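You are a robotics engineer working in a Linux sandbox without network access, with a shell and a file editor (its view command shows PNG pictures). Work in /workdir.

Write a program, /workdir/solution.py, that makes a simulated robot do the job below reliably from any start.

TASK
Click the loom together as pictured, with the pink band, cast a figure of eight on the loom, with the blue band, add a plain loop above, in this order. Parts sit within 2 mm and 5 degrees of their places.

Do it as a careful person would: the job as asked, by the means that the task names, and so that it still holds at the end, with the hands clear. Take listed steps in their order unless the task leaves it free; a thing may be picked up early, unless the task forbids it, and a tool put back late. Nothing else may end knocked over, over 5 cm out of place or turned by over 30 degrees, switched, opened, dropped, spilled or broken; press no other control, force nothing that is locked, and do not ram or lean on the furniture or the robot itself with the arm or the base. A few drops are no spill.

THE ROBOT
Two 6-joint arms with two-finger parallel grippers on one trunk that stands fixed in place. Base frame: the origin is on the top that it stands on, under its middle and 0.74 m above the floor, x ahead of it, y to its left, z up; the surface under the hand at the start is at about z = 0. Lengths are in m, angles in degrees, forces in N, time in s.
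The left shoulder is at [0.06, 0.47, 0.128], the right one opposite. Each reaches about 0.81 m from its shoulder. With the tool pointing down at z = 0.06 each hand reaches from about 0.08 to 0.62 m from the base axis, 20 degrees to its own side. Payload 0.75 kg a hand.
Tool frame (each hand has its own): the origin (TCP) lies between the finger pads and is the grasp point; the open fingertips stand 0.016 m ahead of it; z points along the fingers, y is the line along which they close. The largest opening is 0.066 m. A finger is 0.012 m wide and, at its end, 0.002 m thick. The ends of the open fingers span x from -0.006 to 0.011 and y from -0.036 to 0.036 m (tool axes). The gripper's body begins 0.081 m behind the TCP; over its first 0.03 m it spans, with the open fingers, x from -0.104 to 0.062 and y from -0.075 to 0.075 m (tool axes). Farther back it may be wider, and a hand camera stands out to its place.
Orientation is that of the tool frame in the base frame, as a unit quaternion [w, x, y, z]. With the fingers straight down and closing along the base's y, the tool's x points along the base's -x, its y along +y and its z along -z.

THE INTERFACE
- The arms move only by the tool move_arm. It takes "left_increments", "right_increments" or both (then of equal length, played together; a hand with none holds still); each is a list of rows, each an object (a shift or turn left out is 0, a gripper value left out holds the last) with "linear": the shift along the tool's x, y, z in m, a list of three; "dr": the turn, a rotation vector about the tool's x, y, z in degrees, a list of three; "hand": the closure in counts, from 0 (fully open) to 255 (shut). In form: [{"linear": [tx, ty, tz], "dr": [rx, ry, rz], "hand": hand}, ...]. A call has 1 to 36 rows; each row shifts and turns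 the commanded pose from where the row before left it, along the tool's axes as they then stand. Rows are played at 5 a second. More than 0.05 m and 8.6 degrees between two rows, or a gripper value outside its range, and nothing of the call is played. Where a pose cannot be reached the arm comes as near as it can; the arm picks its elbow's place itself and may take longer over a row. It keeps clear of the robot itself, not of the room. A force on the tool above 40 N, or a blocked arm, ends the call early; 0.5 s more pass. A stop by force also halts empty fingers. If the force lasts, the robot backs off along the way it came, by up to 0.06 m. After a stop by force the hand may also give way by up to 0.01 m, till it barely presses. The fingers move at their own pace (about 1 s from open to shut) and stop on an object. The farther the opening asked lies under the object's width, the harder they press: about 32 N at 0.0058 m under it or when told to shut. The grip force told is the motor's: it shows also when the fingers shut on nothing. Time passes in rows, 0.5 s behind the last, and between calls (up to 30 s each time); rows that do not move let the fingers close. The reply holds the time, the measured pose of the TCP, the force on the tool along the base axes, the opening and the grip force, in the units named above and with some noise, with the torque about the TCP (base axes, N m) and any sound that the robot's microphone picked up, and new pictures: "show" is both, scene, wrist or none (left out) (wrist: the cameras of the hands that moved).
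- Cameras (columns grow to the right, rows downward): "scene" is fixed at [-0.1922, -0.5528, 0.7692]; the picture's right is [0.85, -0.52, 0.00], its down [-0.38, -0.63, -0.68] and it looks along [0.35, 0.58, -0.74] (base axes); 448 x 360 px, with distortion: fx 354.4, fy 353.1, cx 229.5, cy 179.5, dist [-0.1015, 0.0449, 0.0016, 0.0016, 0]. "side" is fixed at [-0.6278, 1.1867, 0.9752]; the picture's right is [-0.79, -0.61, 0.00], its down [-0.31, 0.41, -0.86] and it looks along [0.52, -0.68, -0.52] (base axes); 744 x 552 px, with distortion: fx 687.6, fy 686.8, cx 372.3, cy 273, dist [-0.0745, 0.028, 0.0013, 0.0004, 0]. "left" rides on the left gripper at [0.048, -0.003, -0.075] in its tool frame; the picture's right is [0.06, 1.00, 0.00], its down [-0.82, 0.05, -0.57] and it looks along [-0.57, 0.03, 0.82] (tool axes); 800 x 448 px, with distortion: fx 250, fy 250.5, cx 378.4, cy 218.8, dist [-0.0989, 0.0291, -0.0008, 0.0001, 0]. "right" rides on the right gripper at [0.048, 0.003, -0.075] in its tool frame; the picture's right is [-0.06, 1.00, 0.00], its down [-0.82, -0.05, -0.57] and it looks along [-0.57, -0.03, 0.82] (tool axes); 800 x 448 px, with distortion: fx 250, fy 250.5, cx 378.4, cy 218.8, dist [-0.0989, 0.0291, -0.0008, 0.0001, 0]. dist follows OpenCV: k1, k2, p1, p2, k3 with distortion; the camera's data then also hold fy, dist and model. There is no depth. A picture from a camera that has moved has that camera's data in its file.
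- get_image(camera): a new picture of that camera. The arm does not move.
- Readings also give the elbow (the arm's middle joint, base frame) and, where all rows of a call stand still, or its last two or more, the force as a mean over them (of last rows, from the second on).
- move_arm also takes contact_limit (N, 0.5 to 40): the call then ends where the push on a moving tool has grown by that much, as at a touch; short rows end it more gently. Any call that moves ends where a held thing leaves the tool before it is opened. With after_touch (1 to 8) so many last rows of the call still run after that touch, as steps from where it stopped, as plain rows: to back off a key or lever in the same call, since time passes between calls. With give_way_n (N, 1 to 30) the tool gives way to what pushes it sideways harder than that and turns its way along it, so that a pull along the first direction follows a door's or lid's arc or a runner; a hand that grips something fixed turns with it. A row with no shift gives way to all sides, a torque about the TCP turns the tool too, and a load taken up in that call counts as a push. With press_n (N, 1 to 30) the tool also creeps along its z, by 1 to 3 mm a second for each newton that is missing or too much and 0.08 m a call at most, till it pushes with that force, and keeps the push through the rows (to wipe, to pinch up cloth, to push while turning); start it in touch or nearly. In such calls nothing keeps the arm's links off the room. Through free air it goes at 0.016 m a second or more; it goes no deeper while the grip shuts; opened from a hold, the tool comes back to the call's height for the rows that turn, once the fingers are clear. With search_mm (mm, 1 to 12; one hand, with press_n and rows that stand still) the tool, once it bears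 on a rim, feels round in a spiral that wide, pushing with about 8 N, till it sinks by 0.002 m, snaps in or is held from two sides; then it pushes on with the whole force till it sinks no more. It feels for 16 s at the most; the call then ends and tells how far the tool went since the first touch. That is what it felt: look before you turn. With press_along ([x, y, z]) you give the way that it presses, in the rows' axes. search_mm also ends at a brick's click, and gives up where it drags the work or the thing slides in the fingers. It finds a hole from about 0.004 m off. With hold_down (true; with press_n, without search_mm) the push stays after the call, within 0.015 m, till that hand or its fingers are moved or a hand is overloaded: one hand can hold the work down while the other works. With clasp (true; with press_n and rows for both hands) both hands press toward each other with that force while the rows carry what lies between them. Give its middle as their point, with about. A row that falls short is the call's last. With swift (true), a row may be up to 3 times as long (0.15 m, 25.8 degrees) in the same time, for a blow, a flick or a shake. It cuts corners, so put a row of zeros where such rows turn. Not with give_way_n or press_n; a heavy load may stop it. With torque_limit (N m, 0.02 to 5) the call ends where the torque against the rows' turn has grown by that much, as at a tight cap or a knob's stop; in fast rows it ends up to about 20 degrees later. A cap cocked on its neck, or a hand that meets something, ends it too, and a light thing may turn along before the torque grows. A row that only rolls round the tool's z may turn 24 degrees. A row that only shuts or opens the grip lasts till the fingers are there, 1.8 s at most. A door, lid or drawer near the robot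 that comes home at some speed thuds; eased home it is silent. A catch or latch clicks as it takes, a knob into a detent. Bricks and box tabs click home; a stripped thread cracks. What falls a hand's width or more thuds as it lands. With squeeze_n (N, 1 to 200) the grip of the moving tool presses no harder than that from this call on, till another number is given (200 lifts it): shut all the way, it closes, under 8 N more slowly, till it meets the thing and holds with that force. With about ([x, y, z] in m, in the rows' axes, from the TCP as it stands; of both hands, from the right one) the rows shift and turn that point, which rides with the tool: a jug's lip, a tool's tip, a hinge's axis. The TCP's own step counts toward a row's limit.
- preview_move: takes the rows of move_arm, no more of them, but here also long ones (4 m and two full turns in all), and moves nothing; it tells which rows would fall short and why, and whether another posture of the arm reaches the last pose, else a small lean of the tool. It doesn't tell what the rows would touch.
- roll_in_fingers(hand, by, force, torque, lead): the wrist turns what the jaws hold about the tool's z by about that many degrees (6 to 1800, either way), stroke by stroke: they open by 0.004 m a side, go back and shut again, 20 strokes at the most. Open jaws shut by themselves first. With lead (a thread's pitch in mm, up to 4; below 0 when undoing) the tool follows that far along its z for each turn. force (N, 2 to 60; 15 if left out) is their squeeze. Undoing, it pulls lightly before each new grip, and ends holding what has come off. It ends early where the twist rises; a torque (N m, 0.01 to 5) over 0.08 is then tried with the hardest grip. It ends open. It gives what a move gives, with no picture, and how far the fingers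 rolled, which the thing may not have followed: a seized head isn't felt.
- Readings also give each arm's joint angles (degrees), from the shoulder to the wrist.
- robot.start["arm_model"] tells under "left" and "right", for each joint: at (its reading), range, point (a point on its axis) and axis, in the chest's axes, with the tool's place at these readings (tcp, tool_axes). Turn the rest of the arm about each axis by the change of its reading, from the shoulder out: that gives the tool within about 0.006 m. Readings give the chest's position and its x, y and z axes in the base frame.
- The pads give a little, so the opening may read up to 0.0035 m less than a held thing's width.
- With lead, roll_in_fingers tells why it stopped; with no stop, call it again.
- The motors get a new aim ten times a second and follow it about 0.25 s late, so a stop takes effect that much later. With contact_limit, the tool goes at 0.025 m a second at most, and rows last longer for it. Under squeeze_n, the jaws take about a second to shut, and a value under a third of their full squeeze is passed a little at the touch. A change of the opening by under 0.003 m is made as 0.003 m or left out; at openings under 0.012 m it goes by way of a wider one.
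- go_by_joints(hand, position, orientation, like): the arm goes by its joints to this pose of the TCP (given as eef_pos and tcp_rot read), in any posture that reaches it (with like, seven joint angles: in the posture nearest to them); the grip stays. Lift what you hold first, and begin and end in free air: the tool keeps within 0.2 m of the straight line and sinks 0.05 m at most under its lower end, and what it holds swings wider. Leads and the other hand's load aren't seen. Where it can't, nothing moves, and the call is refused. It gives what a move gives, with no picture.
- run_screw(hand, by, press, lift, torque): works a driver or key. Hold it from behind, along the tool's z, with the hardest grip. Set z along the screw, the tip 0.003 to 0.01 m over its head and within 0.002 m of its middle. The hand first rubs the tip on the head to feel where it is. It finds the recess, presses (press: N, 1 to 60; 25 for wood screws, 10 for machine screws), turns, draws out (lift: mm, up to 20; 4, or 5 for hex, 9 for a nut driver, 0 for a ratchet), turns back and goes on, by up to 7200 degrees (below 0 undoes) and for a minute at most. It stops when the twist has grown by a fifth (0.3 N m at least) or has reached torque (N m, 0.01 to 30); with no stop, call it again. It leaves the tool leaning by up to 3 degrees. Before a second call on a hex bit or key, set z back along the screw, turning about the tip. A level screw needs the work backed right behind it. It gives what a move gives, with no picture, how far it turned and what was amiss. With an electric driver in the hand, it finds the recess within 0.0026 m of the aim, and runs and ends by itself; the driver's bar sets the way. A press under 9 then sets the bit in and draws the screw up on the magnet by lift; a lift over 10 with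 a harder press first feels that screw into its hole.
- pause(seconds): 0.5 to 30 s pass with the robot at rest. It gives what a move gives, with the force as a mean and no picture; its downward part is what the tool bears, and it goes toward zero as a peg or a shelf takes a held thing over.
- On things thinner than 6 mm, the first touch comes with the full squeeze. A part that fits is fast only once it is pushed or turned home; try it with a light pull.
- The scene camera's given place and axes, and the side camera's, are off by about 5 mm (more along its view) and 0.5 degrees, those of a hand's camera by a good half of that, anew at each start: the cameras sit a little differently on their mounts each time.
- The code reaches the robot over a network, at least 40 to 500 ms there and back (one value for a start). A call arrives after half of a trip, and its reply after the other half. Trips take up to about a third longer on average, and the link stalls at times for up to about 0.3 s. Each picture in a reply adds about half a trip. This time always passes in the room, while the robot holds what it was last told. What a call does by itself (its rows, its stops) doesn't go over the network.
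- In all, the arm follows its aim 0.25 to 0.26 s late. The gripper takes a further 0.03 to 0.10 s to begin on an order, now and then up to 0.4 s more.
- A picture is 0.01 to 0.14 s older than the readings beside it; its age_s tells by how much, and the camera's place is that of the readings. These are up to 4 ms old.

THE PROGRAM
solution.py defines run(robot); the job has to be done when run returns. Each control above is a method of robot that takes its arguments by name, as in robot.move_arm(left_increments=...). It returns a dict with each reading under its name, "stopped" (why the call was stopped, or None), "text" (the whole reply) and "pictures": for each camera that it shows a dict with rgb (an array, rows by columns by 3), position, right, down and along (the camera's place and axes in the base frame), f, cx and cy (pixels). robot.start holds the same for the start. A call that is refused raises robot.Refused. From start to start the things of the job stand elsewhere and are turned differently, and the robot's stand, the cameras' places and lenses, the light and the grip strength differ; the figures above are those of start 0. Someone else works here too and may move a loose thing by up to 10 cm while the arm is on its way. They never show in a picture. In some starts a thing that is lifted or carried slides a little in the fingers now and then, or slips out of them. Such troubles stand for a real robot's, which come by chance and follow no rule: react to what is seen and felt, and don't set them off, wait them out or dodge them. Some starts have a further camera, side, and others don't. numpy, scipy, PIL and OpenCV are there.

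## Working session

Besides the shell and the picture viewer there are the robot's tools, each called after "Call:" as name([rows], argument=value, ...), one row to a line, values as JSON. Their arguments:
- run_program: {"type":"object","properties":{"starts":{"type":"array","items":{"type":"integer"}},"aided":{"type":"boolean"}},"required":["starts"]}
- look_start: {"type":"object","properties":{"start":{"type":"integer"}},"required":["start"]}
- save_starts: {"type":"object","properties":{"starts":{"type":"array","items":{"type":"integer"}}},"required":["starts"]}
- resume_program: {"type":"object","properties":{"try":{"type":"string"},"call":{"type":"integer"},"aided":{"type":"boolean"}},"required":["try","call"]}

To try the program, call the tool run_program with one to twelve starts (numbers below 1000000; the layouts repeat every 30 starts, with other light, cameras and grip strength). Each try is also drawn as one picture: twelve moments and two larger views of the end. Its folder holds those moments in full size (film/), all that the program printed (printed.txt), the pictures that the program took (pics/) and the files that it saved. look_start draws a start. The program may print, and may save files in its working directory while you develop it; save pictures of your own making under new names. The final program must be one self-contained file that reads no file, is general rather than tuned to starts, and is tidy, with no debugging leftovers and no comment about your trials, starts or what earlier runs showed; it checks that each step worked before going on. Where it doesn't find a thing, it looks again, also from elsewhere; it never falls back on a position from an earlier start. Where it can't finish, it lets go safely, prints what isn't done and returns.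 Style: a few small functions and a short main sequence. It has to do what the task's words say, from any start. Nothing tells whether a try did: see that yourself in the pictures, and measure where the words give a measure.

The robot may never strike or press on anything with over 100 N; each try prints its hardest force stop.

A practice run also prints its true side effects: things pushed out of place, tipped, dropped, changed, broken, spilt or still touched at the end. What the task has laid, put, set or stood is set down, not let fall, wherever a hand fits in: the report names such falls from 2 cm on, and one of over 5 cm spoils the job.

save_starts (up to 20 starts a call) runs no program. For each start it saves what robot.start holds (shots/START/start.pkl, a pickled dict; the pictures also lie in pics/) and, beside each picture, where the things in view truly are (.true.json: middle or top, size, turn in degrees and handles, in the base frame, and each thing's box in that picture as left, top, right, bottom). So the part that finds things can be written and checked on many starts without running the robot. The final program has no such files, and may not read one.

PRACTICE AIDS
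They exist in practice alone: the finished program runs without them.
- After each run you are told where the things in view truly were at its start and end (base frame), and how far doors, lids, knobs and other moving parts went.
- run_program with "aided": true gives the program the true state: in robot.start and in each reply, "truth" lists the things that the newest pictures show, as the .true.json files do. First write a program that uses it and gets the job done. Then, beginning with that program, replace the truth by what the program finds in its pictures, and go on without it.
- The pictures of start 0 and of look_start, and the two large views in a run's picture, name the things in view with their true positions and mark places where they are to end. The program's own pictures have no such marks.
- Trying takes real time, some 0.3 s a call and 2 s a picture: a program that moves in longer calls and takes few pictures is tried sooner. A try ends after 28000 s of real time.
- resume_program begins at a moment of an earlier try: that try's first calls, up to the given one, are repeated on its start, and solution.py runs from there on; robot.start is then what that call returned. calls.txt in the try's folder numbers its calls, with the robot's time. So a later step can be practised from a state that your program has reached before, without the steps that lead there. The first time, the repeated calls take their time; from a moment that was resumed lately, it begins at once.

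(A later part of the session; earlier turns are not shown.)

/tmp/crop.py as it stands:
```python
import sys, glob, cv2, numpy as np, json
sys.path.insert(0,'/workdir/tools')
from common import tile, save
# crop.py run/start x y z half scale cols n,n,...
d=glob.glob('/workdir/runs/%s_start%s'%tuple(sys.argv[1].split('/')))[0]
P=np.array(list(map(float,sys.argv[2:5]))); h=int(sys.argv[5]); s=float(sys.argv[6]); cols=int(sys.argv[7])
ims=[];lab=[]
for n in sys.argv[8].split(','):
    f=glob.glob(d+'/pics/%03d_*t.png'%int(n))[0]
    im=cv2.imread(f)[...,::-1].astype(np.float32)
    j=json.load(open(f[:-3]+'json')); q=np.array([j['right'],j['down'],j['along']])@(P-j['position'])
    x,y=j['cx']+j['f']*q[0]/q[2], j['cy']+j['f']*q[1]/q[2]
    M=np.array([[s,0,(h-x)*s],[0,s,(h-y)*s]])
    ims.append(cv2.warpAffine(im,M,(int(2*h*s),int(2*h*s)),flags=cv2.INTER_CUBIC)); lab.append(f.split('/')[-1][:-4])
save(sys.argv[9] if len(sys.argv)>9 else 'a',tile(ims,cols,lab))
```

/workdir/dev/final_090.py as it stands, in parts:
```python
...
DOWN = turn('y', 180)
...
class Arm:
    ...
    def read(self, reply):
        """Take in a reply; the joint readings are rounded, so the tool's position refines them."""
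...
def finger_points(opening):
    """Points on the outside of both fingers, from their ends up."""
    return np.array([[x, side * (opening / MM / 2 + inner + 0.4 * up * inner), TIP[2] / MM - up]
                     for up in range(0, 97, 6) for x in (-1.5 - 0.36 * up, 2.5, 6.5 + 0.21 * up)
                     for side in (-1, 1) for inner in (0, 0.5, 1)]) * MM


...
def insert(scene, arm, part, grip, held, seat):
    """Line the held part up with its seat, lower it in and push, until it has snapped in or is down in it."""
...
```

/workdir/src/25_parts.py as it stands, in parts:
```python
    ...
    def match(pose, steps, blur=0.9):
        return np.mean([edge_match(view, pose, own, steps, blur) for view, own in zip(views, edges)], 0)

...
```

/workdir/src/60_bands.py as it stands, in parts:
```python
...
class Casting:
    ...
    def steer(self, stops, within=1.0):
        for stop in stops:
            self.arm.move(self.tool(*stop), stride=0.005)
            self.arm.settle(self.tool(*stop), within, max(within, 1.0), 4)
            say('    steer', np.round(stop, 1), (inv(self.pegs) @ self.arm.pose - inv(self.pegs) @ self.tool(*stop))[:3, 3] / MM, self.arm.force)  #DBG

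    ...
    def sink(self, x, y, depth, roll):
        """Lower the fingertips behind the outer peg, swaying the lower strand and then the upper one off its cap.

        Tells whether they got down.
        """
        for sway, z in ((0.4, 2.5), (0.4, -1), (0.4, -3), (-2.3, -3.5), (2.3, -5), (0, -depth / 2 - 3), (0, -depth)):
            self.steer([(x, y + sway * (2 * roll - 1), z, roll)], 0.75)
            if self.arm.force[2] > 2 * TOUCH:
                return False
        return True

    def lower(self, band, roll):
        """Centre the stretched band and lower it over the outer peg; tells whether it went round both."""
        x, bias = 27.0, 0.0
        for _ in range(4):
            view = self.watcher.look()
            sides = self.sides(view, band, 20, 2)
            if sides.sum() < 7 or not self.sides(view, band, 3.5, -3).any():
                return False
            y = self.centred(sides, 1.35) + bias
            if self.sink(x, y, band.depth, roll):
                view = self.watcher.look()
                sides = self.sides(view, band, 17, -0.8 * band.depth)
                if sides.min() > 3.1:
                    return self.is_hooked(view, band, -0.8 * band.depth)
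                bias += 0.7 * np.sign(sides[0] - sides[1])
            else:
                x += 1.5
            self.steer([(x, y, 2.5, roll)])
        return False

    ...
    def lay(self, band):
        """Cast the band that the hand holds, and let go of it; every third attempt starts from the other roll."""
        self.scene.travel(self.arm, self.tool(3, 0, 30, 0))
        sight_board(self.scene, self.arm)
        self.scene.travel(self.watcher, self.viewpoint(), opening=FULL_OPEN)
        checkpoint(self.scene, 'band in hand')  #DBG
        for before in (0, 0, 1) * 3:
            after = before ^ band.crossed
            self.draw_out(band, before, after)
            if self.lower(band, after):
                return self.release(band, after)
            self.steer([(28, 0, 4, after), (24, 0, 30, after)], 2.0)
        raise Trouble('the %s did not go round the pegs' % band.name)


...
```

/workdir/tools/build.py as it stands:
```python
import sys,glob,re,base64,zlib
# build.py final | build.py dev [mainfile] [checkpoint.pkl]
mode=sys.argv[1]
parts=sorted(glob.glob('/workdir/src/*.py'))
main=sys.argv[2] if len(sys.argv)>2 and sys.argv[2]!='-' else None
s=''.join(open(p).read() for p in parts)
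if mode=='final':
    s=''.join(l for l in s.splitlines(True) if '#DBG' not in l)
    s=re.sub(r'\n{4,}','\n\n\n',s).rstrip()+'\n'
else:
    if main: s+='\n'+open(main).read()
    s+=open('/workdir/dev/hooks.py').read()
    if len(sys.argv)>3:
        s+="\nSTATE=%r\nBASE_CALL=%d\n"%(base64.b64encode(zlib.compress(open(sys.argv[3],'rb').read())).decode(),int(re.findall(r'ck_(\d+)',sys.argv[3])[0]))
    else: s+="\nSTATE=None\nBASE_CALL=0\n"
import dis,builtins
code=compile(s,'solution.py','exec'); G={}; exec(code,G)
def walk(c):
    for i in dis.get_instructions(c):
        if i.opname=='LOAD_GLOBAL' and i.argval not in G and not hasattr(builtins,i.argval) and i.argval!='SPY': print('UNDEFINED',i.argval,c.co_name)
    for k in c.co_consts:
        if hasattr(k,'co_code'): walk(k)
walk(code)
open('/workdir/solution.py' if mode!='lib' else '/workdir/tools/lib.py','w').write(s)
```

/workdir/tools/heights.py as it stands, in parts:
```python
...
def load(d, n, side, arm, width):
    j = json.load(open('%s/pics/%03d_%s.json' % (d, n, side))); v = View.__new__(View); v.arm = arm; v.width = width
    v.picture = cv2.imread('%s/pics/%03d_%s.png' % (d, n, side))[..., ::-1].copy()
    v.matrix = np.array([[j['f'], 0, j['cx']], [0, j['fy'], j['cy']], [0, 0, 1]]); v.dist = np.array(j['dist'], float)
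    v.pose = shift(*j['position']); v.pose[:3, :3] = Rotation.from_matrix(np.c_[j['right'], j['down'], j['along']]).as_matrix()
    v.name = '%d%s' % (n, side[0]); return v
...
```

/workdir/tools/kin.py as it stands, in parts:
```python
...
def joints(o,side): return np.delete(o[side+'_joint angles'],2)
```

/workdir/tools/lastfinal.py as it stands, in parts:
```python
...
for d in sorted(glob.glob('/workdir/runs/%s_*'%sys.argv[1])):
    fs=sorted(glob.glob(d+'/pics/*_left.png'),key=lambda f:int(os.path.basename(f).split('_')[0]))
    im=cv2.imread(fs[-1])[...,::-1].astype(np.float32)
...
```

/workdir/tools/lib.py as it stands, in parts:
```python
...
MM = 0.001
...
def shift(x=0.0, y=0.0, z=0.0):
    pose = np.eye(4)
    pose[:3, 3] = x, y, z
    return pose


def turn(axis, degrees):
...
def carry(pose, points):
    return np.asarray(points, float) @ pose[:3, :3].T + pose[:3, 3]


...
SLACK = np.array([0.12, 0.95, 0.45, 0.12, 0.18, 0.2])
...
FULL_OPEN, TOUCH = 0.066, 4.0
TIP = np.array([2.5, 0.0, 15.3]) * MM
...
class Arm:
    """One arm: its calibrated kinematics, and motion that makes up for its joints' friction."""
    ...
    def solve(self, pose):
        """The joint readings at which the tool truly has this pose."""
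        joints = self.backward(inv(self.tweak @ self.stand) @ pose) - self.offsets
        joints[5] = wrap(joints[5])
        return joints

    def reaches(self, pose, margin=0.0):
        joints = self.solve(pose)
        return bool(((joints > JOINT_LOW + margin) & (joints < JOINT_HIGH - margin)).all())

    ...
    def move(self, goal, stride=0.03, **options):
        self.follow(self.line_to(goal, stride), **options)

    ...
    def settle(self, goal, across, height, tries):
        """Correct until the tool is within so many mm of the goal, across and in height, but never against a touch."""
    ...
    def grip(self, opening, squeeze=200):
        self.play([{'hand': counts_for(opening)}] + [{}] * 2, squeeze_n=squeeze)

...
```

View /workdir/v/a.png

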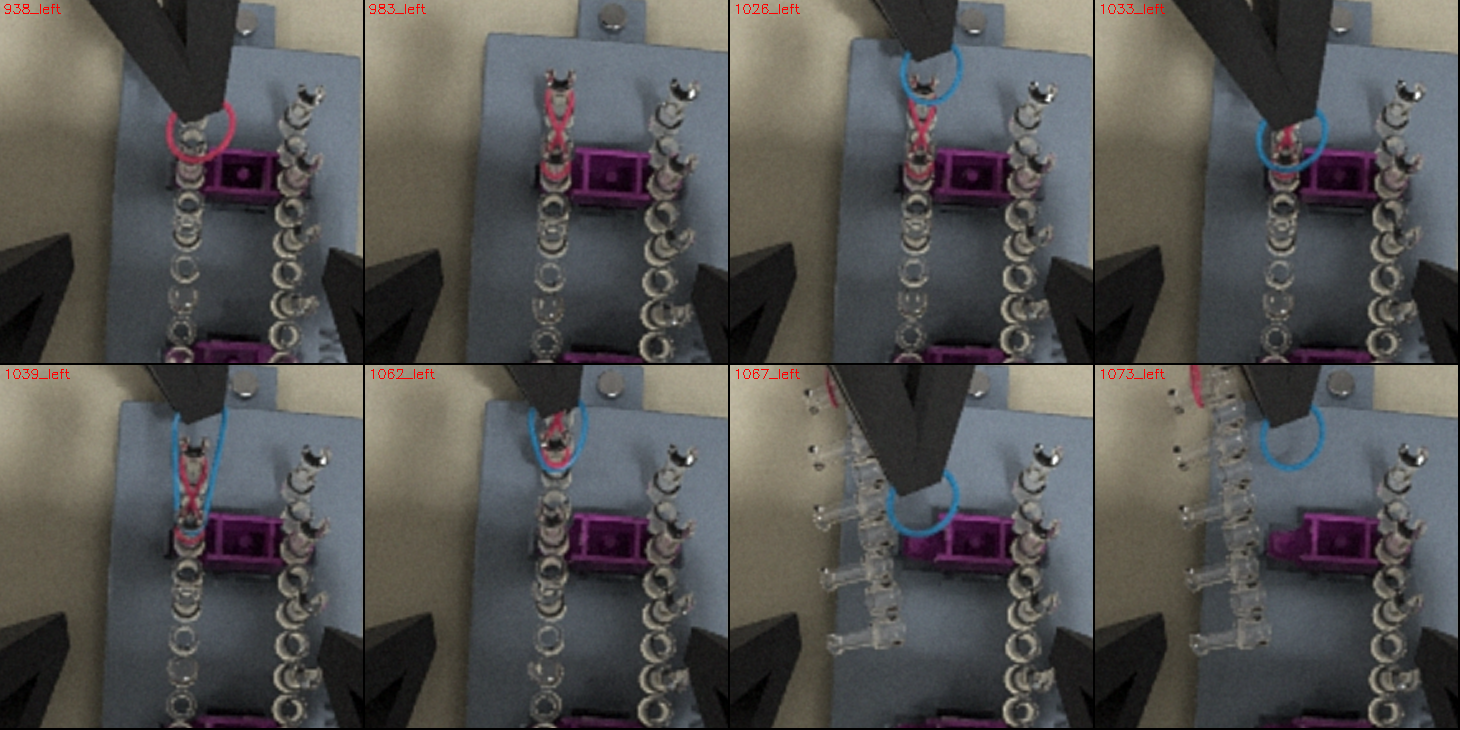

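```bash
cd /workdir && python - <<'E'
for run,a,b in (('090_start185',715,830),('090_start188',950,1008)):
    L=[l.split() for l in open('runs/%s/calls.txt'%run)]
    t=[float(l[1]) for l in L]
    print(run,' '.join('%d:%.1f%s'%(i+1,t[i]-t[i-1],'p' if 'preview' in L[i][3] else '') for i in range(a,b)))
E
```

```text
090_start185 716:7.9 717:2.2 718:2.1 719:0.8 720:2.5 721:1.0 722:1.1 723:1.0 724:1.0 725:1.1 726:1.0 727:1.1 728:1.1 729:1.0 730:0.9 731:1.4 732:1.8 733:1.1 734:0.1p 735:0.3p 736:5.2 737:2.1 738:0.1p 739:0.1p 740:0.3p 741:5.2 742:2.1 743:0.8 744:1.4 745:1.0 746:1.7 747:1.0 748:1.0 749:1.1 750:0.8 751:1.6 752:1.9 753:0.3p 754:6.3 755:2.0 756:1.8 757:0.8 758:1.4 759:1.1 760:1.0 761:1.0 762:1.1 763:1.4 764:1.4 765:1.5 766:1.4 767:1.1 768:1.8 769:0.8 770:0.5p 771:0.3p 772:4.1 773:2.0 774:0.8 775:0.4p 776:3.4 777:1.9 778:0.8 779:1.5 780:1.0 781:1.7 782:1.0 783:1.1 784:1.0 785:0.8 786:1.7 787:0.8 788:1.4 789:2.1 790:0.3p 791:3.3 792:1.8 793:0.9 794:0.3p 795:4.5 796:2.0 797:1.1 798:1.1 799:2.0 800:1.1 801:0.9 802:1.9 803:1.6 804:1.1 805:1.6 806:1.1 807:3.0 808:3.0 809:3.0 810:1.7 811:1.0 812:0.8 813:1.2 814:2.4 815:1.1 816:6.4 817:2.1 818:1.0 819:0.8 820:1.9 821:1.6 822:1.1 823:1.6 824:3.0 825:3.1 826:3.0 827:1.6 828:1.1 829:0.8 830:1.1
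090_start188 951:1.4 952:1.9 953:0.2p 954:2.6 955:1.7 956:0.9 957:0.2p 958:5.2 959:2.0 960:1.0 961:1.9 962:0.8 963:1.8 964:1.6 965:0.9 966:1.6 967:1.0 968:1.5 969:1.0 970:0.8 971:1.0 972:2.4 973:2.2 974:2.0 975:0.9 976:1.0 977:0.8 978:1.8 979:1.6 980:1.5 981:1.6 982:0.8 983:1.0 984:1.0 985:0.9 986:1.0 987:1.0 988:0.9 989:1.0 990:1.0 991:1.0 992:1.0 993:1.0 994:0.9 995:1.0 996:1.0 997:0.9 998:1.0 999:1.0 1000:0.9 1001:1.0 1002:1.6 1003:1.0 1004:0.9 1005:0.8 1006:1.0 1007:2.4 1008:6.3
```

```bash
cd /workdir && cat > dev/m25.py <<'E'

def run(robot):
    pics = {'right': robot.start['pictures']['left']}
    t0 = robot.start['t']
    robot.start = dict(robot.start, pictures=pics)
    arm = Arm(robot, 'right')
    start = arm.pose; tip = carry(start, TIP); R = np.eye(4); R[:3, :3] = start[:3, :3]
    here, plan = PLANS[t0 > 1150]
    arm.sense = np.sign(arm.solve(shift(*([0, -0.002, 0] if t0 > 1150 else [0, 0, -0.002])) @ start) - arm.joints); arm.driven[:] = True
    arm.aim = arm.joints + arm.sense * SLACK
    print(t0, arm.joints, start[:3, 2], arm.force, arm.width); j6 = arm.joints[5]
    def go(x, y, z, roll=0, within=1.2, look=True):
        dx, dy, dz = np.subtract((x, y, z), here)
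        goal = shift(*tip + np.array([dy, -dx, dz]) * MM) @ R @ turn('z', roll) @ shift(*-TIP)
        if not arm.reaches(goal): print('unreachable', dx, dy, dz, roll); return
        n = SPY.n
        arm.move(goal, stride=0.005); first = (carry(arm.pose, TIP) - tip) / MM
        arm.settle(goal, within, max(within, 1), 4)
        p = (carry(arm.pose, TIP) - tip) / MM
        print((x, y, z, roll), 'first', np.round([-first[1], first[0], first[2]] + np.array(here), 1), 'at', np.round([-p[1], p[0], p[2]] + np.array(here), 1), arm.force, SPY.n - n)
        if look: robot.get_image(camera='left')
    for step in plan:
        go(*step)
SINK = [(27, -0.6 - s, z, 0, 0.75) for s, z in ((0.4, 2.5), (0.4, -1), (0.4, -3), (-2.3, -3.5), (2.3, -5), (0, -6))]
PLANS = [((3, 0, 14), [(1, -2, 3), (10, -1, 3), (18, 0, 4), (18, 0, 4, 60), (18, 0, 4, 120), (18, 0, 4, 180), (27, 0, 3.5, 180)]),
         ((27, 0, 3.5), SINK)]
E
python tools/build.py dev dev/m25.py
```

```text
(no output)
```

Call:
resume_program(try="090_start188", call=982)

```text
start 188: the program ran to its end; ended at 1203 s after 17 calls; force stops 0; side effects: peg bar is still touched; peg bar is still touched; picture: runs/091_start188/film.png
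truly, at the start (base frame, m): cross piece middle [0.295, -0.263, 0.005], turned 96.0 degrees; cross piece middle [0.096, -0.175, 0.005], turned -55.0 degrees; cross piece middle [0.301, -0.432, 0.005], turned -24.0 degrees; cross piece middle [0.358, -0.135, 0.005], turned 123.0 degrees; peg bar middle [0.104, 0.066, 0.004], turned -8.0 degrees; peg bar middle [0.218, 0.181, 0.004], turned 32.0 degrees; peg bar middle [0.075, 0.219, 0.004], turned 1.0 degrees; peg bar middle [0.243, 0.077, 0.004], turned -179.0 degrees; loom board middle [0.185, -0.13, 0.009], turned -90.0 degrees; cast-on chart middle [0.449, -0.35, 0.089], turned -90.0 degrees
truly, at the end (base frame, m): cross piece middle [0.185, -0.16, 0.019], turned 90.0 degrees; cross piece middle [0.185, -0.1, 0.019], turned -90.0 degrees; cross piece middle [0.185, -0.04, 0.019], turned -90.0 degrees; cross piece middle [0.185, -0.22, 0.019], turned -90.0 degrees; peg bar middle [0.168, -0.19, 0.026], turned -90.0 degrees; peg bar middle [0.168, -0.07, 0.026], turned -90.0 degrees; peg bar middle [0.202, -0.19, 0.026], turned -90.0 degrees; peg bar middle [0.202, -0.07, 0.026], turned -90.0 degrees; pink band middle [0.202, -0.231, 0.026]; loom board middle [0.185, -0.13, 0.009], turned -90.0 degrees; blue band middle [0.2, -0.234, 0.035]; cast-on chart middle [0.449, -0.35, 0.089], turned -90.0 degrees; leaflet middle [0.504, 0.035, 0.133], turned -88.0 degrees
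1191.7 [ 24.7   -5.41 145.71  56.2   54.21 -36.3 ] [-0.26  0.62 -0.74] [ 2.63  3.67 -2.79] 0.0019
(27, -1.0, 2.5, 0) first [26.9 -1.9  1.2] at [27.5 -1.4  2.3] [ 0.4  0.5 -1.2] 5
(27, -1.0, -1, 0) first [27.2 -1.1 -0.3] at [27.2 -1.1 -0.3] [0.3 1.5 1.3] 1
(27, -1.0, -3, 0) first [27.  -1.5 -2.7] at [27.  -1.5 -2.7] [-5.5 -6.   8.9] 1
(27, 1.6999999999999997, -3.5, 0) first [26.4 -0.7 -2.6] at [26.4 -0.7 -2.6] [-7.9 -5.  11.2] 1
(27, -2.9, -5, 0) first [25.9 -0.7 -2.3] at [25.9 -0.8 -2.7] [ 3.9 -2.8 12.9] 2
(27, -0.6, -6, 0) first [25.9 -0.5 -2.8] at [25.9 -0.5 -2.8] [-6.9 -8.7 19.2] 1
cpu 0 calls 17 t 1203
```

Call:
resume_program(try="090_start185", call=801)

```text
start 185: the program ran to its end; ended at 1093 s after 19 calls; force stops 0; side effects: none; picture: runs/092_start185/film.png
truly, at the start (base frame, m): cross piece middle [0.336, -0.202, 0.005], turned -152.0 degrees; cross piece middle [0.384, -0.126, 0.005], turned 164.0 degrees; cross piece middle [0.388, 0.143, 0.005], turned -76.0 degrees; cross piece middle [0.431, -0.176, 0.005], turned -40.0 degrees; peg bar middle [0.087, 0.13, 0.004], turned -131.0 degrees; peg bar middle [0.232, 0.246, 0.004], turned 150.0 degrees; peg bar middle [0.256, 0.353, 0.004], turned 11.0 degrees; peg bar middle [0.386, 0.21, 0.004], turned -13.0 degrees; loom board middle [0.285, 0.02, 0.009], turned -90.0 degrees; leaflet middle [0.598, 0.263, 0.133], turned -93.0 degrees; cast-on chart middle [0.549, -0.2, 0.089], turned -90.0 degrees
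truly, at the end (base frame, m): cross piece middle [0.285, 0.05, 0.019], turned -90.0 degrees; cross piece middle [0.285, -0.01, 0.019], turned 90.0 degrees; cross piece middle [0.285, 0.11, 0.019], turned -90.0 degrees; cross piece middle [0.285, -0.07, 0.019], turned -90.0 degrees; peg bar middle [0.268, -0.04, 0.026], turned -90.0 degrees; peg bar middle [0.302, 0.08, 0.026], turned -90.0 degrees; peg bar middle [0.268, 0.08, 0.026], turned -90.0 degrees; peg bar middle [0.302, -0.04, 0.026], turned -90.0 degrees; pink band middle [0.302, -0.086, 0.039]; loom board middle [0.285, 0.02, 0.009], turned -90.0 degrees; blue band middle [0.395, -0.006, 0.015]; cast-on chart middle [0.549, -0.2, 0.089], turned -90.0 degrees; leaflet middle [0.598, 0.263, 0.133], turned -93.0 degrees
1069.7 [ 45.55  12.15 120.55  70.29  30.01 -29.9 ] [ 0.03  0.7  -0.71] [ 0.75  1.44 -0.76] 0.0017
(1, -2, 3, 0) first [-0.8 -1.1 13.6] at [ 1.  -1.9  3.3] [ 0.3 -0.5  2.1] 2
(10, -1, 3, 0) first [ 9.9 -1.6  0.2] at [ 9.4 -0.8  3.1] [-1.5 -0.4 -1.7] 2
(18, 0, 4, 0) first [17.6  0.1  3.5] at [17.6  0.1  3.5] [ 2.5  3.7 -3.5] 1
(18, 0, 4, 60) first [17.7 -0.2  4.2] at [17.7 -0.2  4.2] [ 2.5  2.1 -1.9] 1
(18, 0, 4, 120) first [17.  -1.7  4.8] at [17.9  1.1  4.2] [ 0.3 -0.1 -0.9] 3
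(18, 0, 4, 180) first [17.   0.7  4.9] at [17.   0.7  4.9] [-0.2  1.4 -2.5] 1
(27, 0, 3.5, 180) first [26.3 -1.2  4. ] at [27.   0.1  4. ] [-1.   2.  -1.1] 2
cpu 0 calls 19 t 1092
```

```bash
cd /workdir; cat runs/091_start188/dbg.txt runs/092_start185/dbg.txt; A=$(ls runs/091_start188/pics | grep left.png | sort -n | sed 's/_left.png//' | paste -sd,); B=$(ls runs/092_start185/pics | grep left.png | sort -n | sed 's/_left.png//'| paste -sd,); echo $A $B; python /tmp/crop.py 091/188 0.202 -0.235 0.037 50 3.5 4 $A a; python /tmp/crop.py 092/185 0.302 -0.085 0.037 50 3.5 4 $B b
```

```text
1040,1046,1048,1050,1052,1055,1057 857,860,863,865,867,871,873,876cat: runs/091_start188/dbg.txt: No such file or directory
cat: runs/092_start185/dbg.txt: No such file or directory
```

View /workdir/v/a.png

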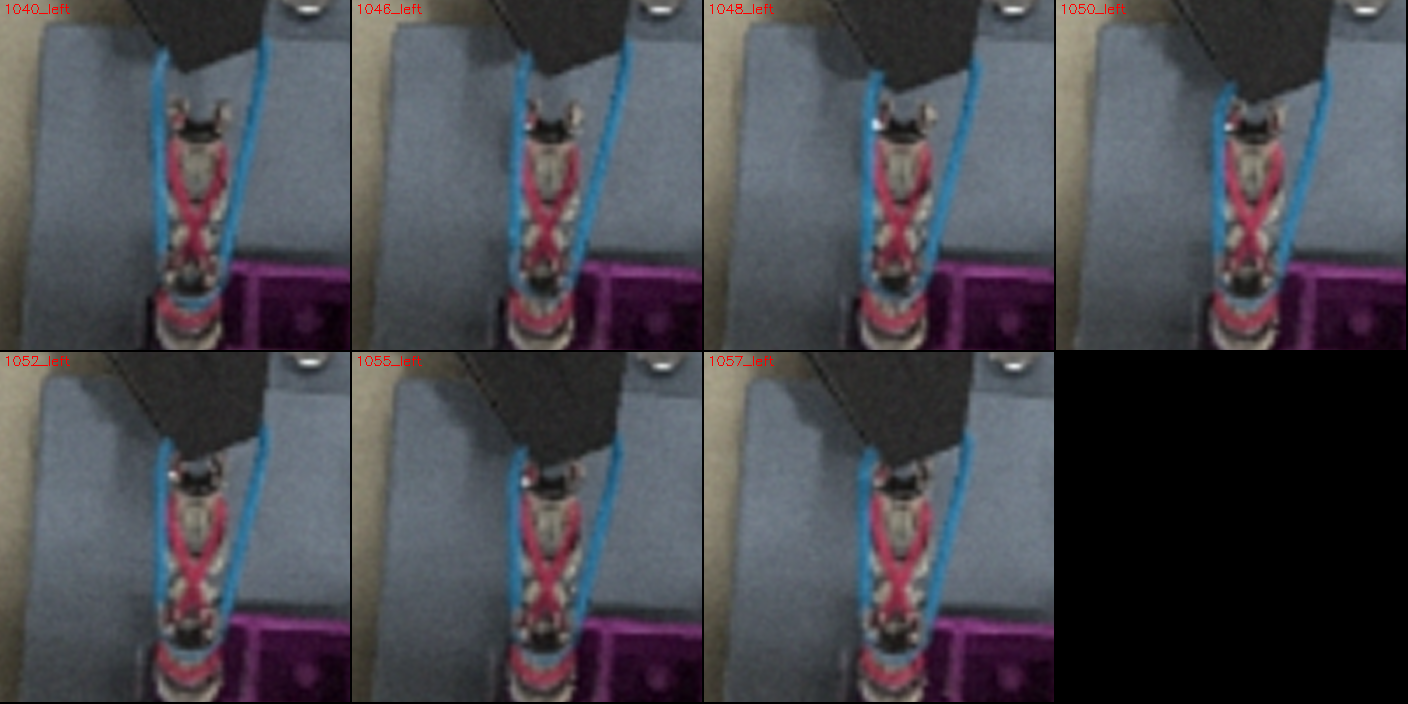

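View /workdir/v/b.png

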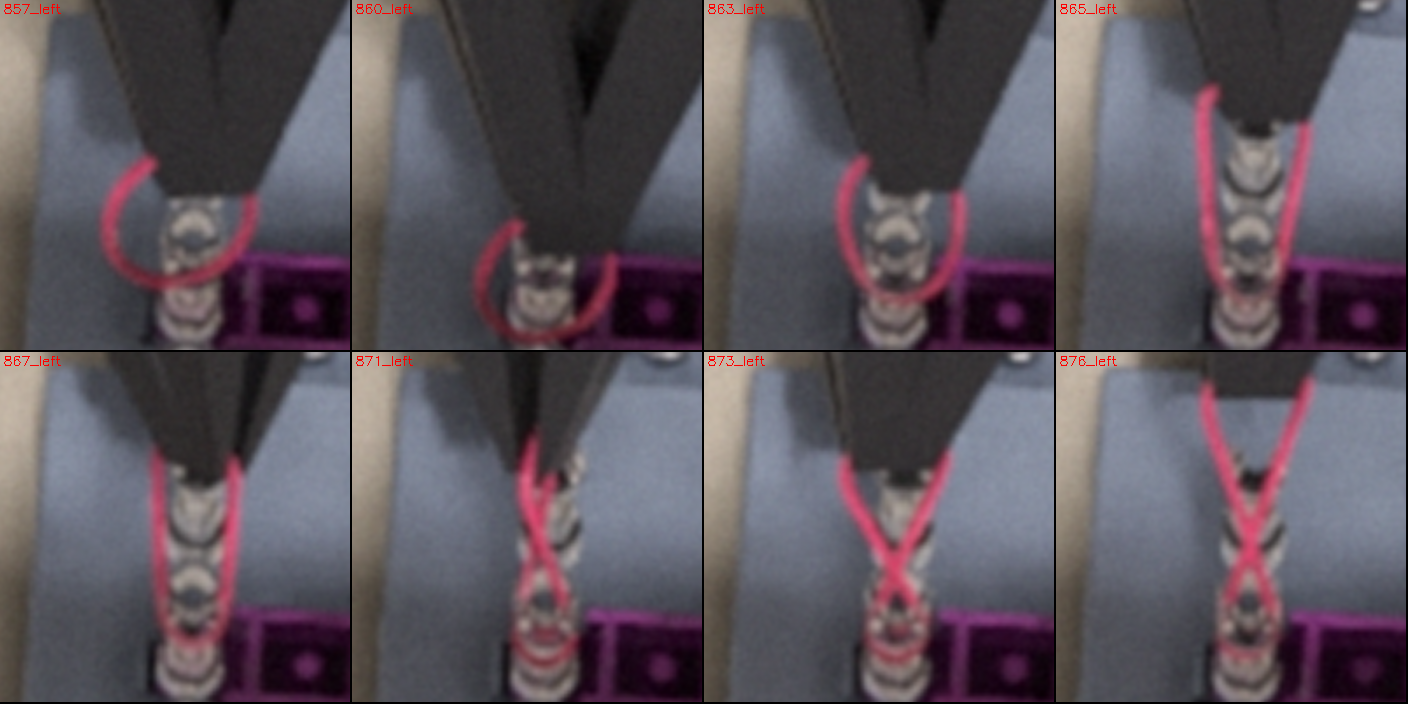

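```bash
cd /workdir && grep -n DBG src/60_bands.py | cut -c1-220; grep -h -i "casting\|lean\|spin" runs/08[568]_*/dbg.txt | head -30; python - <<'E'
import sys; sys.path.insert(0,'.')
import importlib.util
sp=importlib.util.spec_from_file_location('f','dev/final_090.py'); f=importlib.util.module_from_spec(sp); sp.loader.exec_module(f)
from numpy import *
P=f.finger_points(0.002)[:18]
for h,s in ((0,45),(15,43),(25,42)):
  for spin,tw in (0, -180), (15, -180), (-15, -165), (-15, -150), (30, -180):
    out=[]
    for roll in (0,1):
        T=f.turn('z',h)@f.turn('y',s)@f.turn('z',90+spin+roll*tw)@f.DOWN@f.shift(*-f.TIP)
        Q=f.carry(T,P)/f.MM; i=Q[:,0].argmin(); out.append(Q[i].round(1))
    print(h,spin,tw,out, T[:3,2].round(2))
E
python - <<'E'
p='/workdir/dev/m25.py'; s=open(p).read()
s=s[:s.index('SINK =')]+'''def sink(x, y=-0.6): return [(x, y - s, z, 0, 0.75) for s, z in ((0.4, 2.5), (0.4, -1), (0.4, -3), (-2.3, -3.5), (2.3, -5), (0, -6))]
def draw(z, x=18): return [(1, -2, 3), (10, -1, 3), (x, 0, z), (x, 0, z, 60), (x, 0, z, 120), (x, 0, z, 180), (27, 0, 3.5, 180)]
PLANS = [((3, 0, 14), draw(6)),
         ((27, 0, 3.5), sink(28) + [(29.5, 0, 2.5)])]
'''
open(p,'w').write(s)
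E
python tools/build.py dev dev/m25.py
```

```text
37:    say('  ring', view.name, round(scores.max(), 2), places[scores > 0.85 * scores.max()].mean(0) / MM)  #DBG
95:            say('    steer', np.round(stop, 1), (inv(self.pegs) @ self.arm.pose - inv(self.pegs) @ self.tool(*stop))[:3, 3] / MM, self.arm.force)  #DBG
102:        if x in (-2, 3.5, 15.5, 17, 20, 31): say('    sides', view.name, band.name, x, z, round(colour.max(), 2), asides[[0, -1]] if len(asides) else None)  #DBG
114:        say('    hooked', view.name, band.name, z, round(float(behind), 2), widths)  #DBG
197:        checkpoint(self.scene, 'band in hand')  #DBG
222:    say(band.name, casting.arm.side, casting.spin, casting.twist, (inv(scene.board) @ casting.pegs)[:2, 3] / MM); EXTRA['A'] = casting.pegs  #DBG
0 0 -180 [array([-1.4,  0. ,  1.4]), array([-1.4,  0. ,  1.4])] [-0.71 -0.   -0.71]
0 15 -180 [array([-2.1,  3.3,  2.1]), array([-2.1,  3.3,  2.1])] [-0.71 -0.   -0.71]
0 -15 -165 [array([-2.1, -3.3,  2.1]), array([-1.4,  0. ,  1.4])] [-0.71 -0.   -0.71]
0 -15 -150 [array([-2.1, -3.3,  2.1]), array([-2.1,  3.3,  2.1])] [-0.71 -0.   -0.71]
0 30 -180 [array([-2.6,  2.5,  2.6]), array([-2.6,  2.5,  2.6])] [-0.71 -0.   -0.71]
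15 0 -180 [array([-2.4,  3.5,  1.4]), array([-2.4,  3.5,  1.4])] [-0.66 -0.18 -0.73]
15 15 -180 [array([-3. ,  2.7,  2. ]), array([-3. ,  2.7,  2. ])] [-0.66 -0.18 -0.73]
15 -15 -165 [array([-1.8,  4.1,  0.6]), array([-2.4,  3.5,  1.4])] [-0.66 -0.18 -0.73]
15 -15 -150 [array([-1.8,  4.1,  0.6]), array([-3. ,  2.7,  2. ])] [-0.66 -0.18 -0.73]
15 30 -180 [array([-3.3,  1.7,  2.5]), array([-3.3,  1.7,  2.5])] [-0.66 -0.18 -0.73]
25 0 -180 [array([-3. ,  3. ,  1.3]), array([-3. ,  3. ,  1.3])] [-0.61 -0.28 -0.74]
25 15 -180 [array([-3.4,  2.1,  2. ]), array([-3.4,  2.1,  2. ])] [-0.61 -0.28 -0.74]
25 -15 -165 [array([-2.5,  3.7,  0.6]), array([-3. ,  3. ,  1.3])] [-0.61 -0.28 -0.74]
25 -15 -150 [array([-2.5,  3.7,  0.6]), array([-3.4,  2.1,  2. ])] [-0.61 -0.28 -0.74]
25 30 -180 [array([-3.6,  1.1,  2.5]), array([-3.6,  1.1,  2.5])] [-0.61 -0.28 -0.74]
```

Call:
resume_program(try="090_start185", call=801)

```text
start 185: the program ran to its end; ended at 1090 s after 17 calls; force stops 0; side effects: none; picture: runs/093_start185/film.png
truly, at the start (base frame, m): cross piece middle [0.336, -0.202, 0.005], turned -152.0 degrees; cross piece middle [0.384, -0.126, 0.005], turned 164.0 degrees; cross piece middle [0.388, 0.143, 0.005], turned -76.0 degrees; cross piece middle [0.431, -0.176, 0.005], turned -40.0 degrees; peg bar middle [0.087, 0.13, 0.004], turned -131.0 degrees; peg bar middle [0.232, 0.246, 0.004], turned 150.0 degrees; peg bar middle [0.256, 0.353, 0.004], turned 11.0 degrees; peg bar middle [0.386, 0.21, 0.004], turned -13.0 degrees; loom board middle [0.285, 0.02, 0.009], turned -90.0 degrees; leaflet middle [0.598, 0.263, 0.133], turned -93.0 degrees; cast-on chart middle [0.549, -0.2, 0.089], turned -90.0 degrees
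truly, at the end (base frame, m): cross piece middle [0.285, 0.05, 0.019], turned -90.0 degrees; cross piece middle [0.285, -0.01, 0.019], turned 90.0 degrees; cross piece middle [0.285, 0.11, 0.019], turned -90.0 degrees; cross piece middle [0.285, -0.07, 0.019], turned -90.0 degrees; peg bar middle [0.268, -0.04, 0.026], turned -90.0 degrees; peg bar middle [0.302, 0.08, 0.026], turned -90.0 degrees; peg bar middle [0.268, 0.08, 0.026], turned -90.0 degrees; peg bar middle [0.302, -0.04, 0.026], turned -90.0 degrees; pink band middle [0.302, -0.086, 0.039]; loom board middle [0.285, 0.02, 0.009], turned -90.0 degrees; blue band middle [0.395, -0.006, 0.015]; cast-on chart middle [0.549, -0.2, 0.089], turned -90.0 degrees; leaflet middle [0.598, 0.263, 0.133], turned -93.0 degrees
1069.7 [ 45.55  12.15 120.55  70.29  30.01 -29.9 ] [ 0.03  0.7  -0.71] [ 0.75  1.44 -0.76] 0.0017
(1, -2, 3, 0) first [-0.8 -1.5 14. ] at [ 0.9 -2.3  2.2] [0.7 0.5 2.1] 2
(10, -1, 3, 0) first [10.3 -0.7  0.5] at [ 9.3 -1.2  3.5] [-1.5 -0.5 -1.4] 2
(18, 0, 6, 0) first [17.1  0.2  5.3] at [17.1  0.2  5.3] [ 2.9  3.5 -1.6] 1
(18, 0, 6, 60) first [18.  -1.1  6.4] at [18.  -1.1  6.4] [ 3.6  3.1 -2.2] 1
(18, 0, 6, 120) first [17.9  0.1  6. ] at [17.9  0.1  6. ] [ 2.1  4.1 -1.6] 1
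(18, 0, 6, 180) first [18.5 -0.4  5. ] at [18.5 -0.4  5. ] [-0.1  1.9 -2.1] 1
(27, 0, 3.5, 180) first [25.6  0.6  4.1] at [26.7 -0.2  3.5] [-0.1  2.5 -0.5] 2
cpu 0 calls 17 t 1090
```

```bash
cd /workdir; python - <<'E'
import glob,re,pickle,numpy as np
for d in sorted(glob.glob('runs/0[5-8]*_start*')):
    try: L=open(d+'/dbg.txt').read().split('\n')
    except: continue
    if not any(l.startswith('pink band right') for l in L) or int(d[5:8])<59: continue
    out=[];cur=None
    for l in L:
        if re.match(r'(pink|blue) band right',l): out.append('\n   '+l[:4]+' '+' '.join(l.split()[3:5])+':')
        m=re.match(r'\s+steer \[(.*?)\] \[(.*?)\] \[(.*?)\]',l)
        if m and out:
            s,e,f=[np.array(x.split(),float) for x in m.groups()]
            if s[0]==3 and s[2]==14: out.append(' |try')
            if 26.5<s[0]<32 and s[2]==-1: out.append(' sink%.1f'%s[0])
            if 26.5<s[0]<32 and s[2]<0 and (f[2]>5): out.append('(F%.0f z%.1f)'%(f[2],s[2]))
    print(d[5:],''.join(out).replace('\n',''))
E
B=$(ls runs/093_start185/pics | grep left.png | sort -n | sed 's/_left.png//'| paste -sd,); python /tmp/crop.py 093/185 0.302 -0.085 0.037 50 3.5 4 $B b
```

```text
063_start102    pink 15 -180: |try |try |try sink27.0 sink27.0   blue 15 -180: |try sink27.0
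063_start103    pink 15 -180: |try sink27.0   blue 15 -180: |try sink27.0
063_start104    pink 0 -180: |try sink27.0   blue 0 -180: |try sink27.0
063_start105    pink 15 -180: |try sink27.0 sink27.0   blue 15 -180: |try sink27.0
063_start106    pink 0 -180: |try sink27.0(F7 z-3.5)(F9 z-5.0) sink28.5 |try |try sink27.0(F7 z-3.5)(F11 z-5.0) sink28.5 |try |try sink27.0(F6 z-3.0)(F5 z-3.5)(F11 z-5.0) sink28.5 |try |try |try |try |try |try sink27.0(F10 z-5.0) sink28.5 sink28.5 sink28.5(F9 z-5.0) |try |try |try |try |try
063_start107    pink 15 -180: |try sink27.0 |try |try sink27.0   blue 15 -180: |try sink27.0(F9 z-5.0) sink28.5 |try |try sink27.0(F14 z-5.0) sink28.5
063_start108    pink 0 -180: |try sink27.0   blue 0 -180: |try sink27.0
063_start109    pink 15 -180: |try sink27.0   blue 15 -180: |try sink27.0
085_start150    pink 15 -180: |try sink27.0   blue 15 -180: |try sink27.0
085_start151    pink 0 -180: |try sink27.0   blue 0 -180: |try sink27.0
085_start152    pink 15 -180: |try sink27.0   blue 15 -180: |try sink27.0
085_start153    pink 0 -180: |try sink27.0   blue 0 -180: |try sink27.0
085_start154    pink 15 -180: |try sink27.0   blue 15 -180: |try sink27.0
085_start155    pink 15 -180: |try sink27.0   blue 15 -180: |try sink27.0
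085_start156    pink 15 -180: |try sink27.0   blue 15 -180: |try |try sink27.0
085_start157    pink 0 -180: |try sink27.0   blue 0 -180: |try sink27.0
085_start158    pink 0 -180: |try sink27.0(F6 z-3.0)(F11 z-3.5) sink28.5   blue 0 -180: |try sink27.0
085_start159    pink 30 -180: |try sink27.0   blue 30 -180: |try sink27.0
086_start160    pink 15 -180: |try sink27.0   blue 15 -180: |try sink27.0
086_start161    pink 15 -180: |try sink27.0   blue 15 -180: |try |try sink27.0
086_start162    pink 15 -180: |try sink27.0   blue 15 -180: |try sink27.0
086_start163    pink 15 -180: |try |try sink27.0   blue 15 -180: |try sink27.0
086_start164    pink 0 -180: |try sink27.0   blue 0 -180: |try sink27.0
086_start165    pink 15 -180: |try sink27.0   blue 15 -180: |try sink27.0
086_start166    pink 0 -180: |try sink27.0   blue 0 -180: |try sink27.0
086_start167    pink 15 -180: |try sink27.0   blue 15 -180: |try |try sink27.0
086_start168    pink 0 -180: |try sink27.0   blue 0 -180: |try sink27.0
086_start169    pink 15 -180: |try |try sink27.0   blue 15 -180: |try sink27.0
087_start161    pink 15 -180: |try sink27.0   blue 15 -180: |try sink27.0
087_start165    pink 15 -180: |try sink27.0 sink27.0 |try |try |try |try sink27.0   blue 15 -180: |try sink27.0
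088_start167    pink 15 -180: |try sink27.0   blue 15 -180: |try sink27.0
088_start193    pink 15 -180: |try sink27.0   blue 15 -180: |try sink27.0
088_start197    pink 15 -180: |try sink27.0   blue 15 -180: |try sink27.0
```

View /workdir/v/b.png

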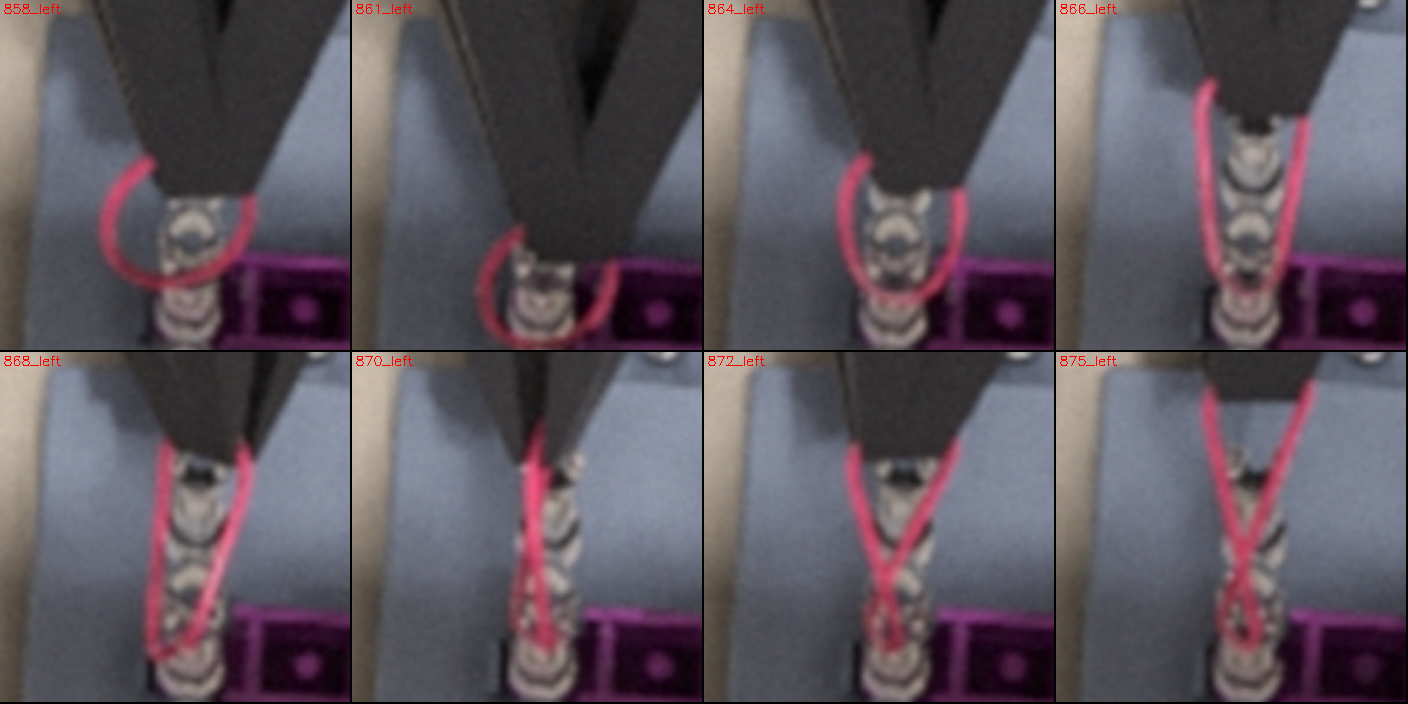

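```bash
cd /workdir && python - <<'E'
import glob,re,pickle,numpy as np
from scipy.spatial.transform import Rotation as R
rows=[]
for d in sorted(glob.glob('runs/063_start*')+glob.glob('runs/08[5-8]_start*')):
    L=open(d+'/dbg.txt').read().split('\n'); band=None; per={}
    for l in L:
        if re.match(r'(pink|blue) band right',l): band=l[:4]
        m=re.match(r'\s+steer \[(.*?)\] \[(.*?)\] \[(.*?)\]',l)
        if m and band:
            s,e,f=[np.array(x.split(),float) for x in m.groups()]
            if 26.5<s[0]<32 and s[2]<0: per.setdefault(band,[]).append((f[2],(f[2]-f[1])/1.414))
    C=pickle.load(open(d+'/log.pkl','rb'))['calls']
    zs=[R.from_quat(np.roll(c[2]['right_tcp_rot'],-1)).as_matrix()[:,2] for c in C[-40:] if 'right_tcp_rot' in c[2]]
    z=np.median([z for z in zs if z[1]>0.5],0)
    sd=[l.split(None,5)[-1] for l in L if re.match(r'\s+sides \S+ pink band 20 ',l)]
    print(d[5:],'heading %.0f'%np.degrees(np.arctan2(-z[0],z[1])),{k:np.max(v,0).round(1).tolist() for k,v in per.items()}, sd[-1:])
E
```

```text
063_start102 heading 2 {'pink': [2.2, 1.4], 'blue': [1.9, 1.6]} ['2 1.0 [-5.2  5.6]']
063_start103 heading -0 {'pink': [2.6, 1.4], 'blue': [0.2, -0.9]} ['2 1.0 [-4.8  4.4]']
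063_start104 heading 4 {'pink': [1.2, 0.2], 'blue': [1.8, 0.1]} ['2 0.99 [-4.6  7.2]']
063_start105 heading -1 {'pink': [2.8, 1.1], 'blue': [1.6, 1.7]} ['2 1.0 [-4.   5.2]']
063_start106 heading -1 {'pink': [10.9, 16.4]} ['2 1.0 [-8.8  8.6]']
063_start107 heading 1 {'pink': [2.1, 2.3], 'blue': [13.5, 17.9]} ['2 1.0 [-6.4  6. ]']
063_start108 heading -4 {'pink': [1.8, 1.6], 'blue': [2.5, 1.7]} ['2 0.99 [-5.6  3.4]']
063_start109 heading -3 {'pink': [2.2, 1.6], 'blue': [1.0, 1.5]} ['2 1.0 [-4.4  6.4]']
085_start150 heading 1 {'pink': [1.7, 0.1], 'blue': [1.5, 1.2]} ['2 1.0 [-4.   6.8]']
085_start151 heading 0 {'pink': [2.0, 0.1], 'blue': [0.9, -0.4]} ['2 0.98 [-5.8  6.6]']
085_start152 heading -2 {'pink': [2.6, 0.6], 'blue': [1.4, 1.7]} ['2 1.0 [-4.  4.]']
085_start153 heading -1 {'pink': [2.0, -0.4], 'blue': [2.4, 0.9]} ['2 0.99 [-5.   7.2]']
085_start154 heading -4 {'pink': [1.7, 0.5], 'blue': [0.4, 1.0]} ['2 1.0 [-5.  6.]']
085_start155 heading -3 {'pink': [1.4, 0.7], 'blue': [1.1, 1.6]} ['2 1.0 [-5.  5.]']
085_start156 heading 3 {'pink': [1.7, 0.9], 'blue': [0.6, 1.6]} ['2 1.0 [-5.   5.6]']
085_start157 heading -2 {'pink': [2.8, 1.7], 'blue': [1.4, 0.8]} ['2 1.0 [-5.6  3.2]']
085_start158 heading 22 {'pink': [11.0, 13.6], 'blue': [3.5, 4.5]} ['2 0.99 [-5.8  3.8]']
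085_start159 heading -3 {'pink': [1.7, 0.2], 'blue': [1.3, 1.4]} ['2 1.0 [-4.8  6.2]']
086_start160 heading 2 {'pink': [1.4, 1.3], 'blue': [0.5, 1.5]} ['2 1.0 [-5.   5.8]']
086_start161 heading 1 {'pink': [0.5, 0.6], 'blue': [1.2, -0.1]} ['2 1.0 [-4.8  5. ]']
086_start162 heading 2 {'pink': [2.1, 1.6], 'blue': [1.7, 1.9]} ['2 0.99 [-4.4  3.2]']
086_start163 heading -0 {'pink': [1.4, 0.4], 'blue': [1.0, 1.4]} ['2 0.99 [-4.8  4.6]']
086_start164 heading 4 {'pink': [0.5, -0.6], 'blue': [0.4, -1.1]} ['2 0.99 [-5.6  5.8]']
086_start165 heading -1 {'pink': [1.5, 1.6], 'blue': [1.5, 1.7]} ['2 1.0 [-4.2  4.8]']
086_start166 heading -1 {'pink': [1.8, 0.1], 'blue': [2.4, 0.6]} ['2 1.0 [-4.6  6.4]']
086_start167 heading 1 {'pink': [1.1, 0.1], 'blue': [1.3, 0.1]} ['2 1.0 [-4.6  6.6]']
086_start168 heading -4 {'pink': [2.6, 1.7], 'blue': [1.5, 1.2]} ['2 0.99 [-5.8  5. ]']
086_start169 heading -3 {'pink': [0.8, 1.1], 'blue': [1.1, 0.6]} ['2 0.99 [-5.2  4.8]']
087_start161 heading 0 {'pink': [1.3, 0.6], 'blue': [1.3, 2.2]} ['2 1.0 [-4.4  5.8]']
087_start165 heading -1 {'pink': [2.4, 1.1], 'blue': [0.7, 1.1]} ['2 0.99 [-5.2  6. ]']
numpy/_core/fromnumeric.py:3860: RuntimeWarning: Mean of empty slice.
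  return _methods._mean(a, axis=axis, dtype=dtype,
numpy/_core/_methods.py:144: RuntimeWarning: invalid value encountered in scalar divide
  ret = ret.dtype.type(ret / rcount)
Traceback (most recent call last):
  File "<stdin>", line 16, in <module>
IndexError: invalid index to scalar variable.
```

```bash
cd /workdir && python - <<'E'
p='src/60_bands.py'; s=open(p).read()
def rep(a,b):
    global s
    assert s.count(a)==1,a
    s=s.replace(a,b)
rep('''        Tells whether they got down.
''','''        Tells whether they got down; if they touch the peg, they back away from it, so as not to pry at its cap.
''')
rep('''            if self.arm.force[2] > 2 * TOUCH:
                return False
''','''            if self.arm.force[2] > TOUCH:
                self.steer([(x + 3, y, z + 1.5, roll)], 2.0)
                return False
''')
rep('''        """Centre the stretched band and lower it over the outer peg; tells whether it went round both."""
        x, bias = 27.0, 0.0
''','''        """Centre the stretched band and lower it over the outer peg; tells whether it went round both.

        A hand that comes aslant keeps farther out, for its corner; so it does with a plain loop, which is wide there.
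        """
        x, bias = 27 + 4 * abs(self.lean[0, 1]) + 1.5 * (not band.crossed), 0.0
''')
rep("self.steer([(28, 0, 4, after), (24, 0, 30, after)], 2.0)","self.steer([(30, 0, 4, after), (24, 0, 30, after)], 2.0)")
open(p,'w').write(s)
p='dev/m25.py'; s=open(p).read()
rep("""    for step in plan:
        go(*step)
""","""    for step in plan:
        go(*step, look=step[2] in (-3, -6))
    arm.grip(0.004); go(37, 0, -6); go(40, 0, 20)
""")
rep("sink(28) + [(29.5, 0, 2.5)]","sink(30.2)")
open(p,'w').write(s)
E
python tools/build.py dev dev/m25.py
```

```text
(no output)
```

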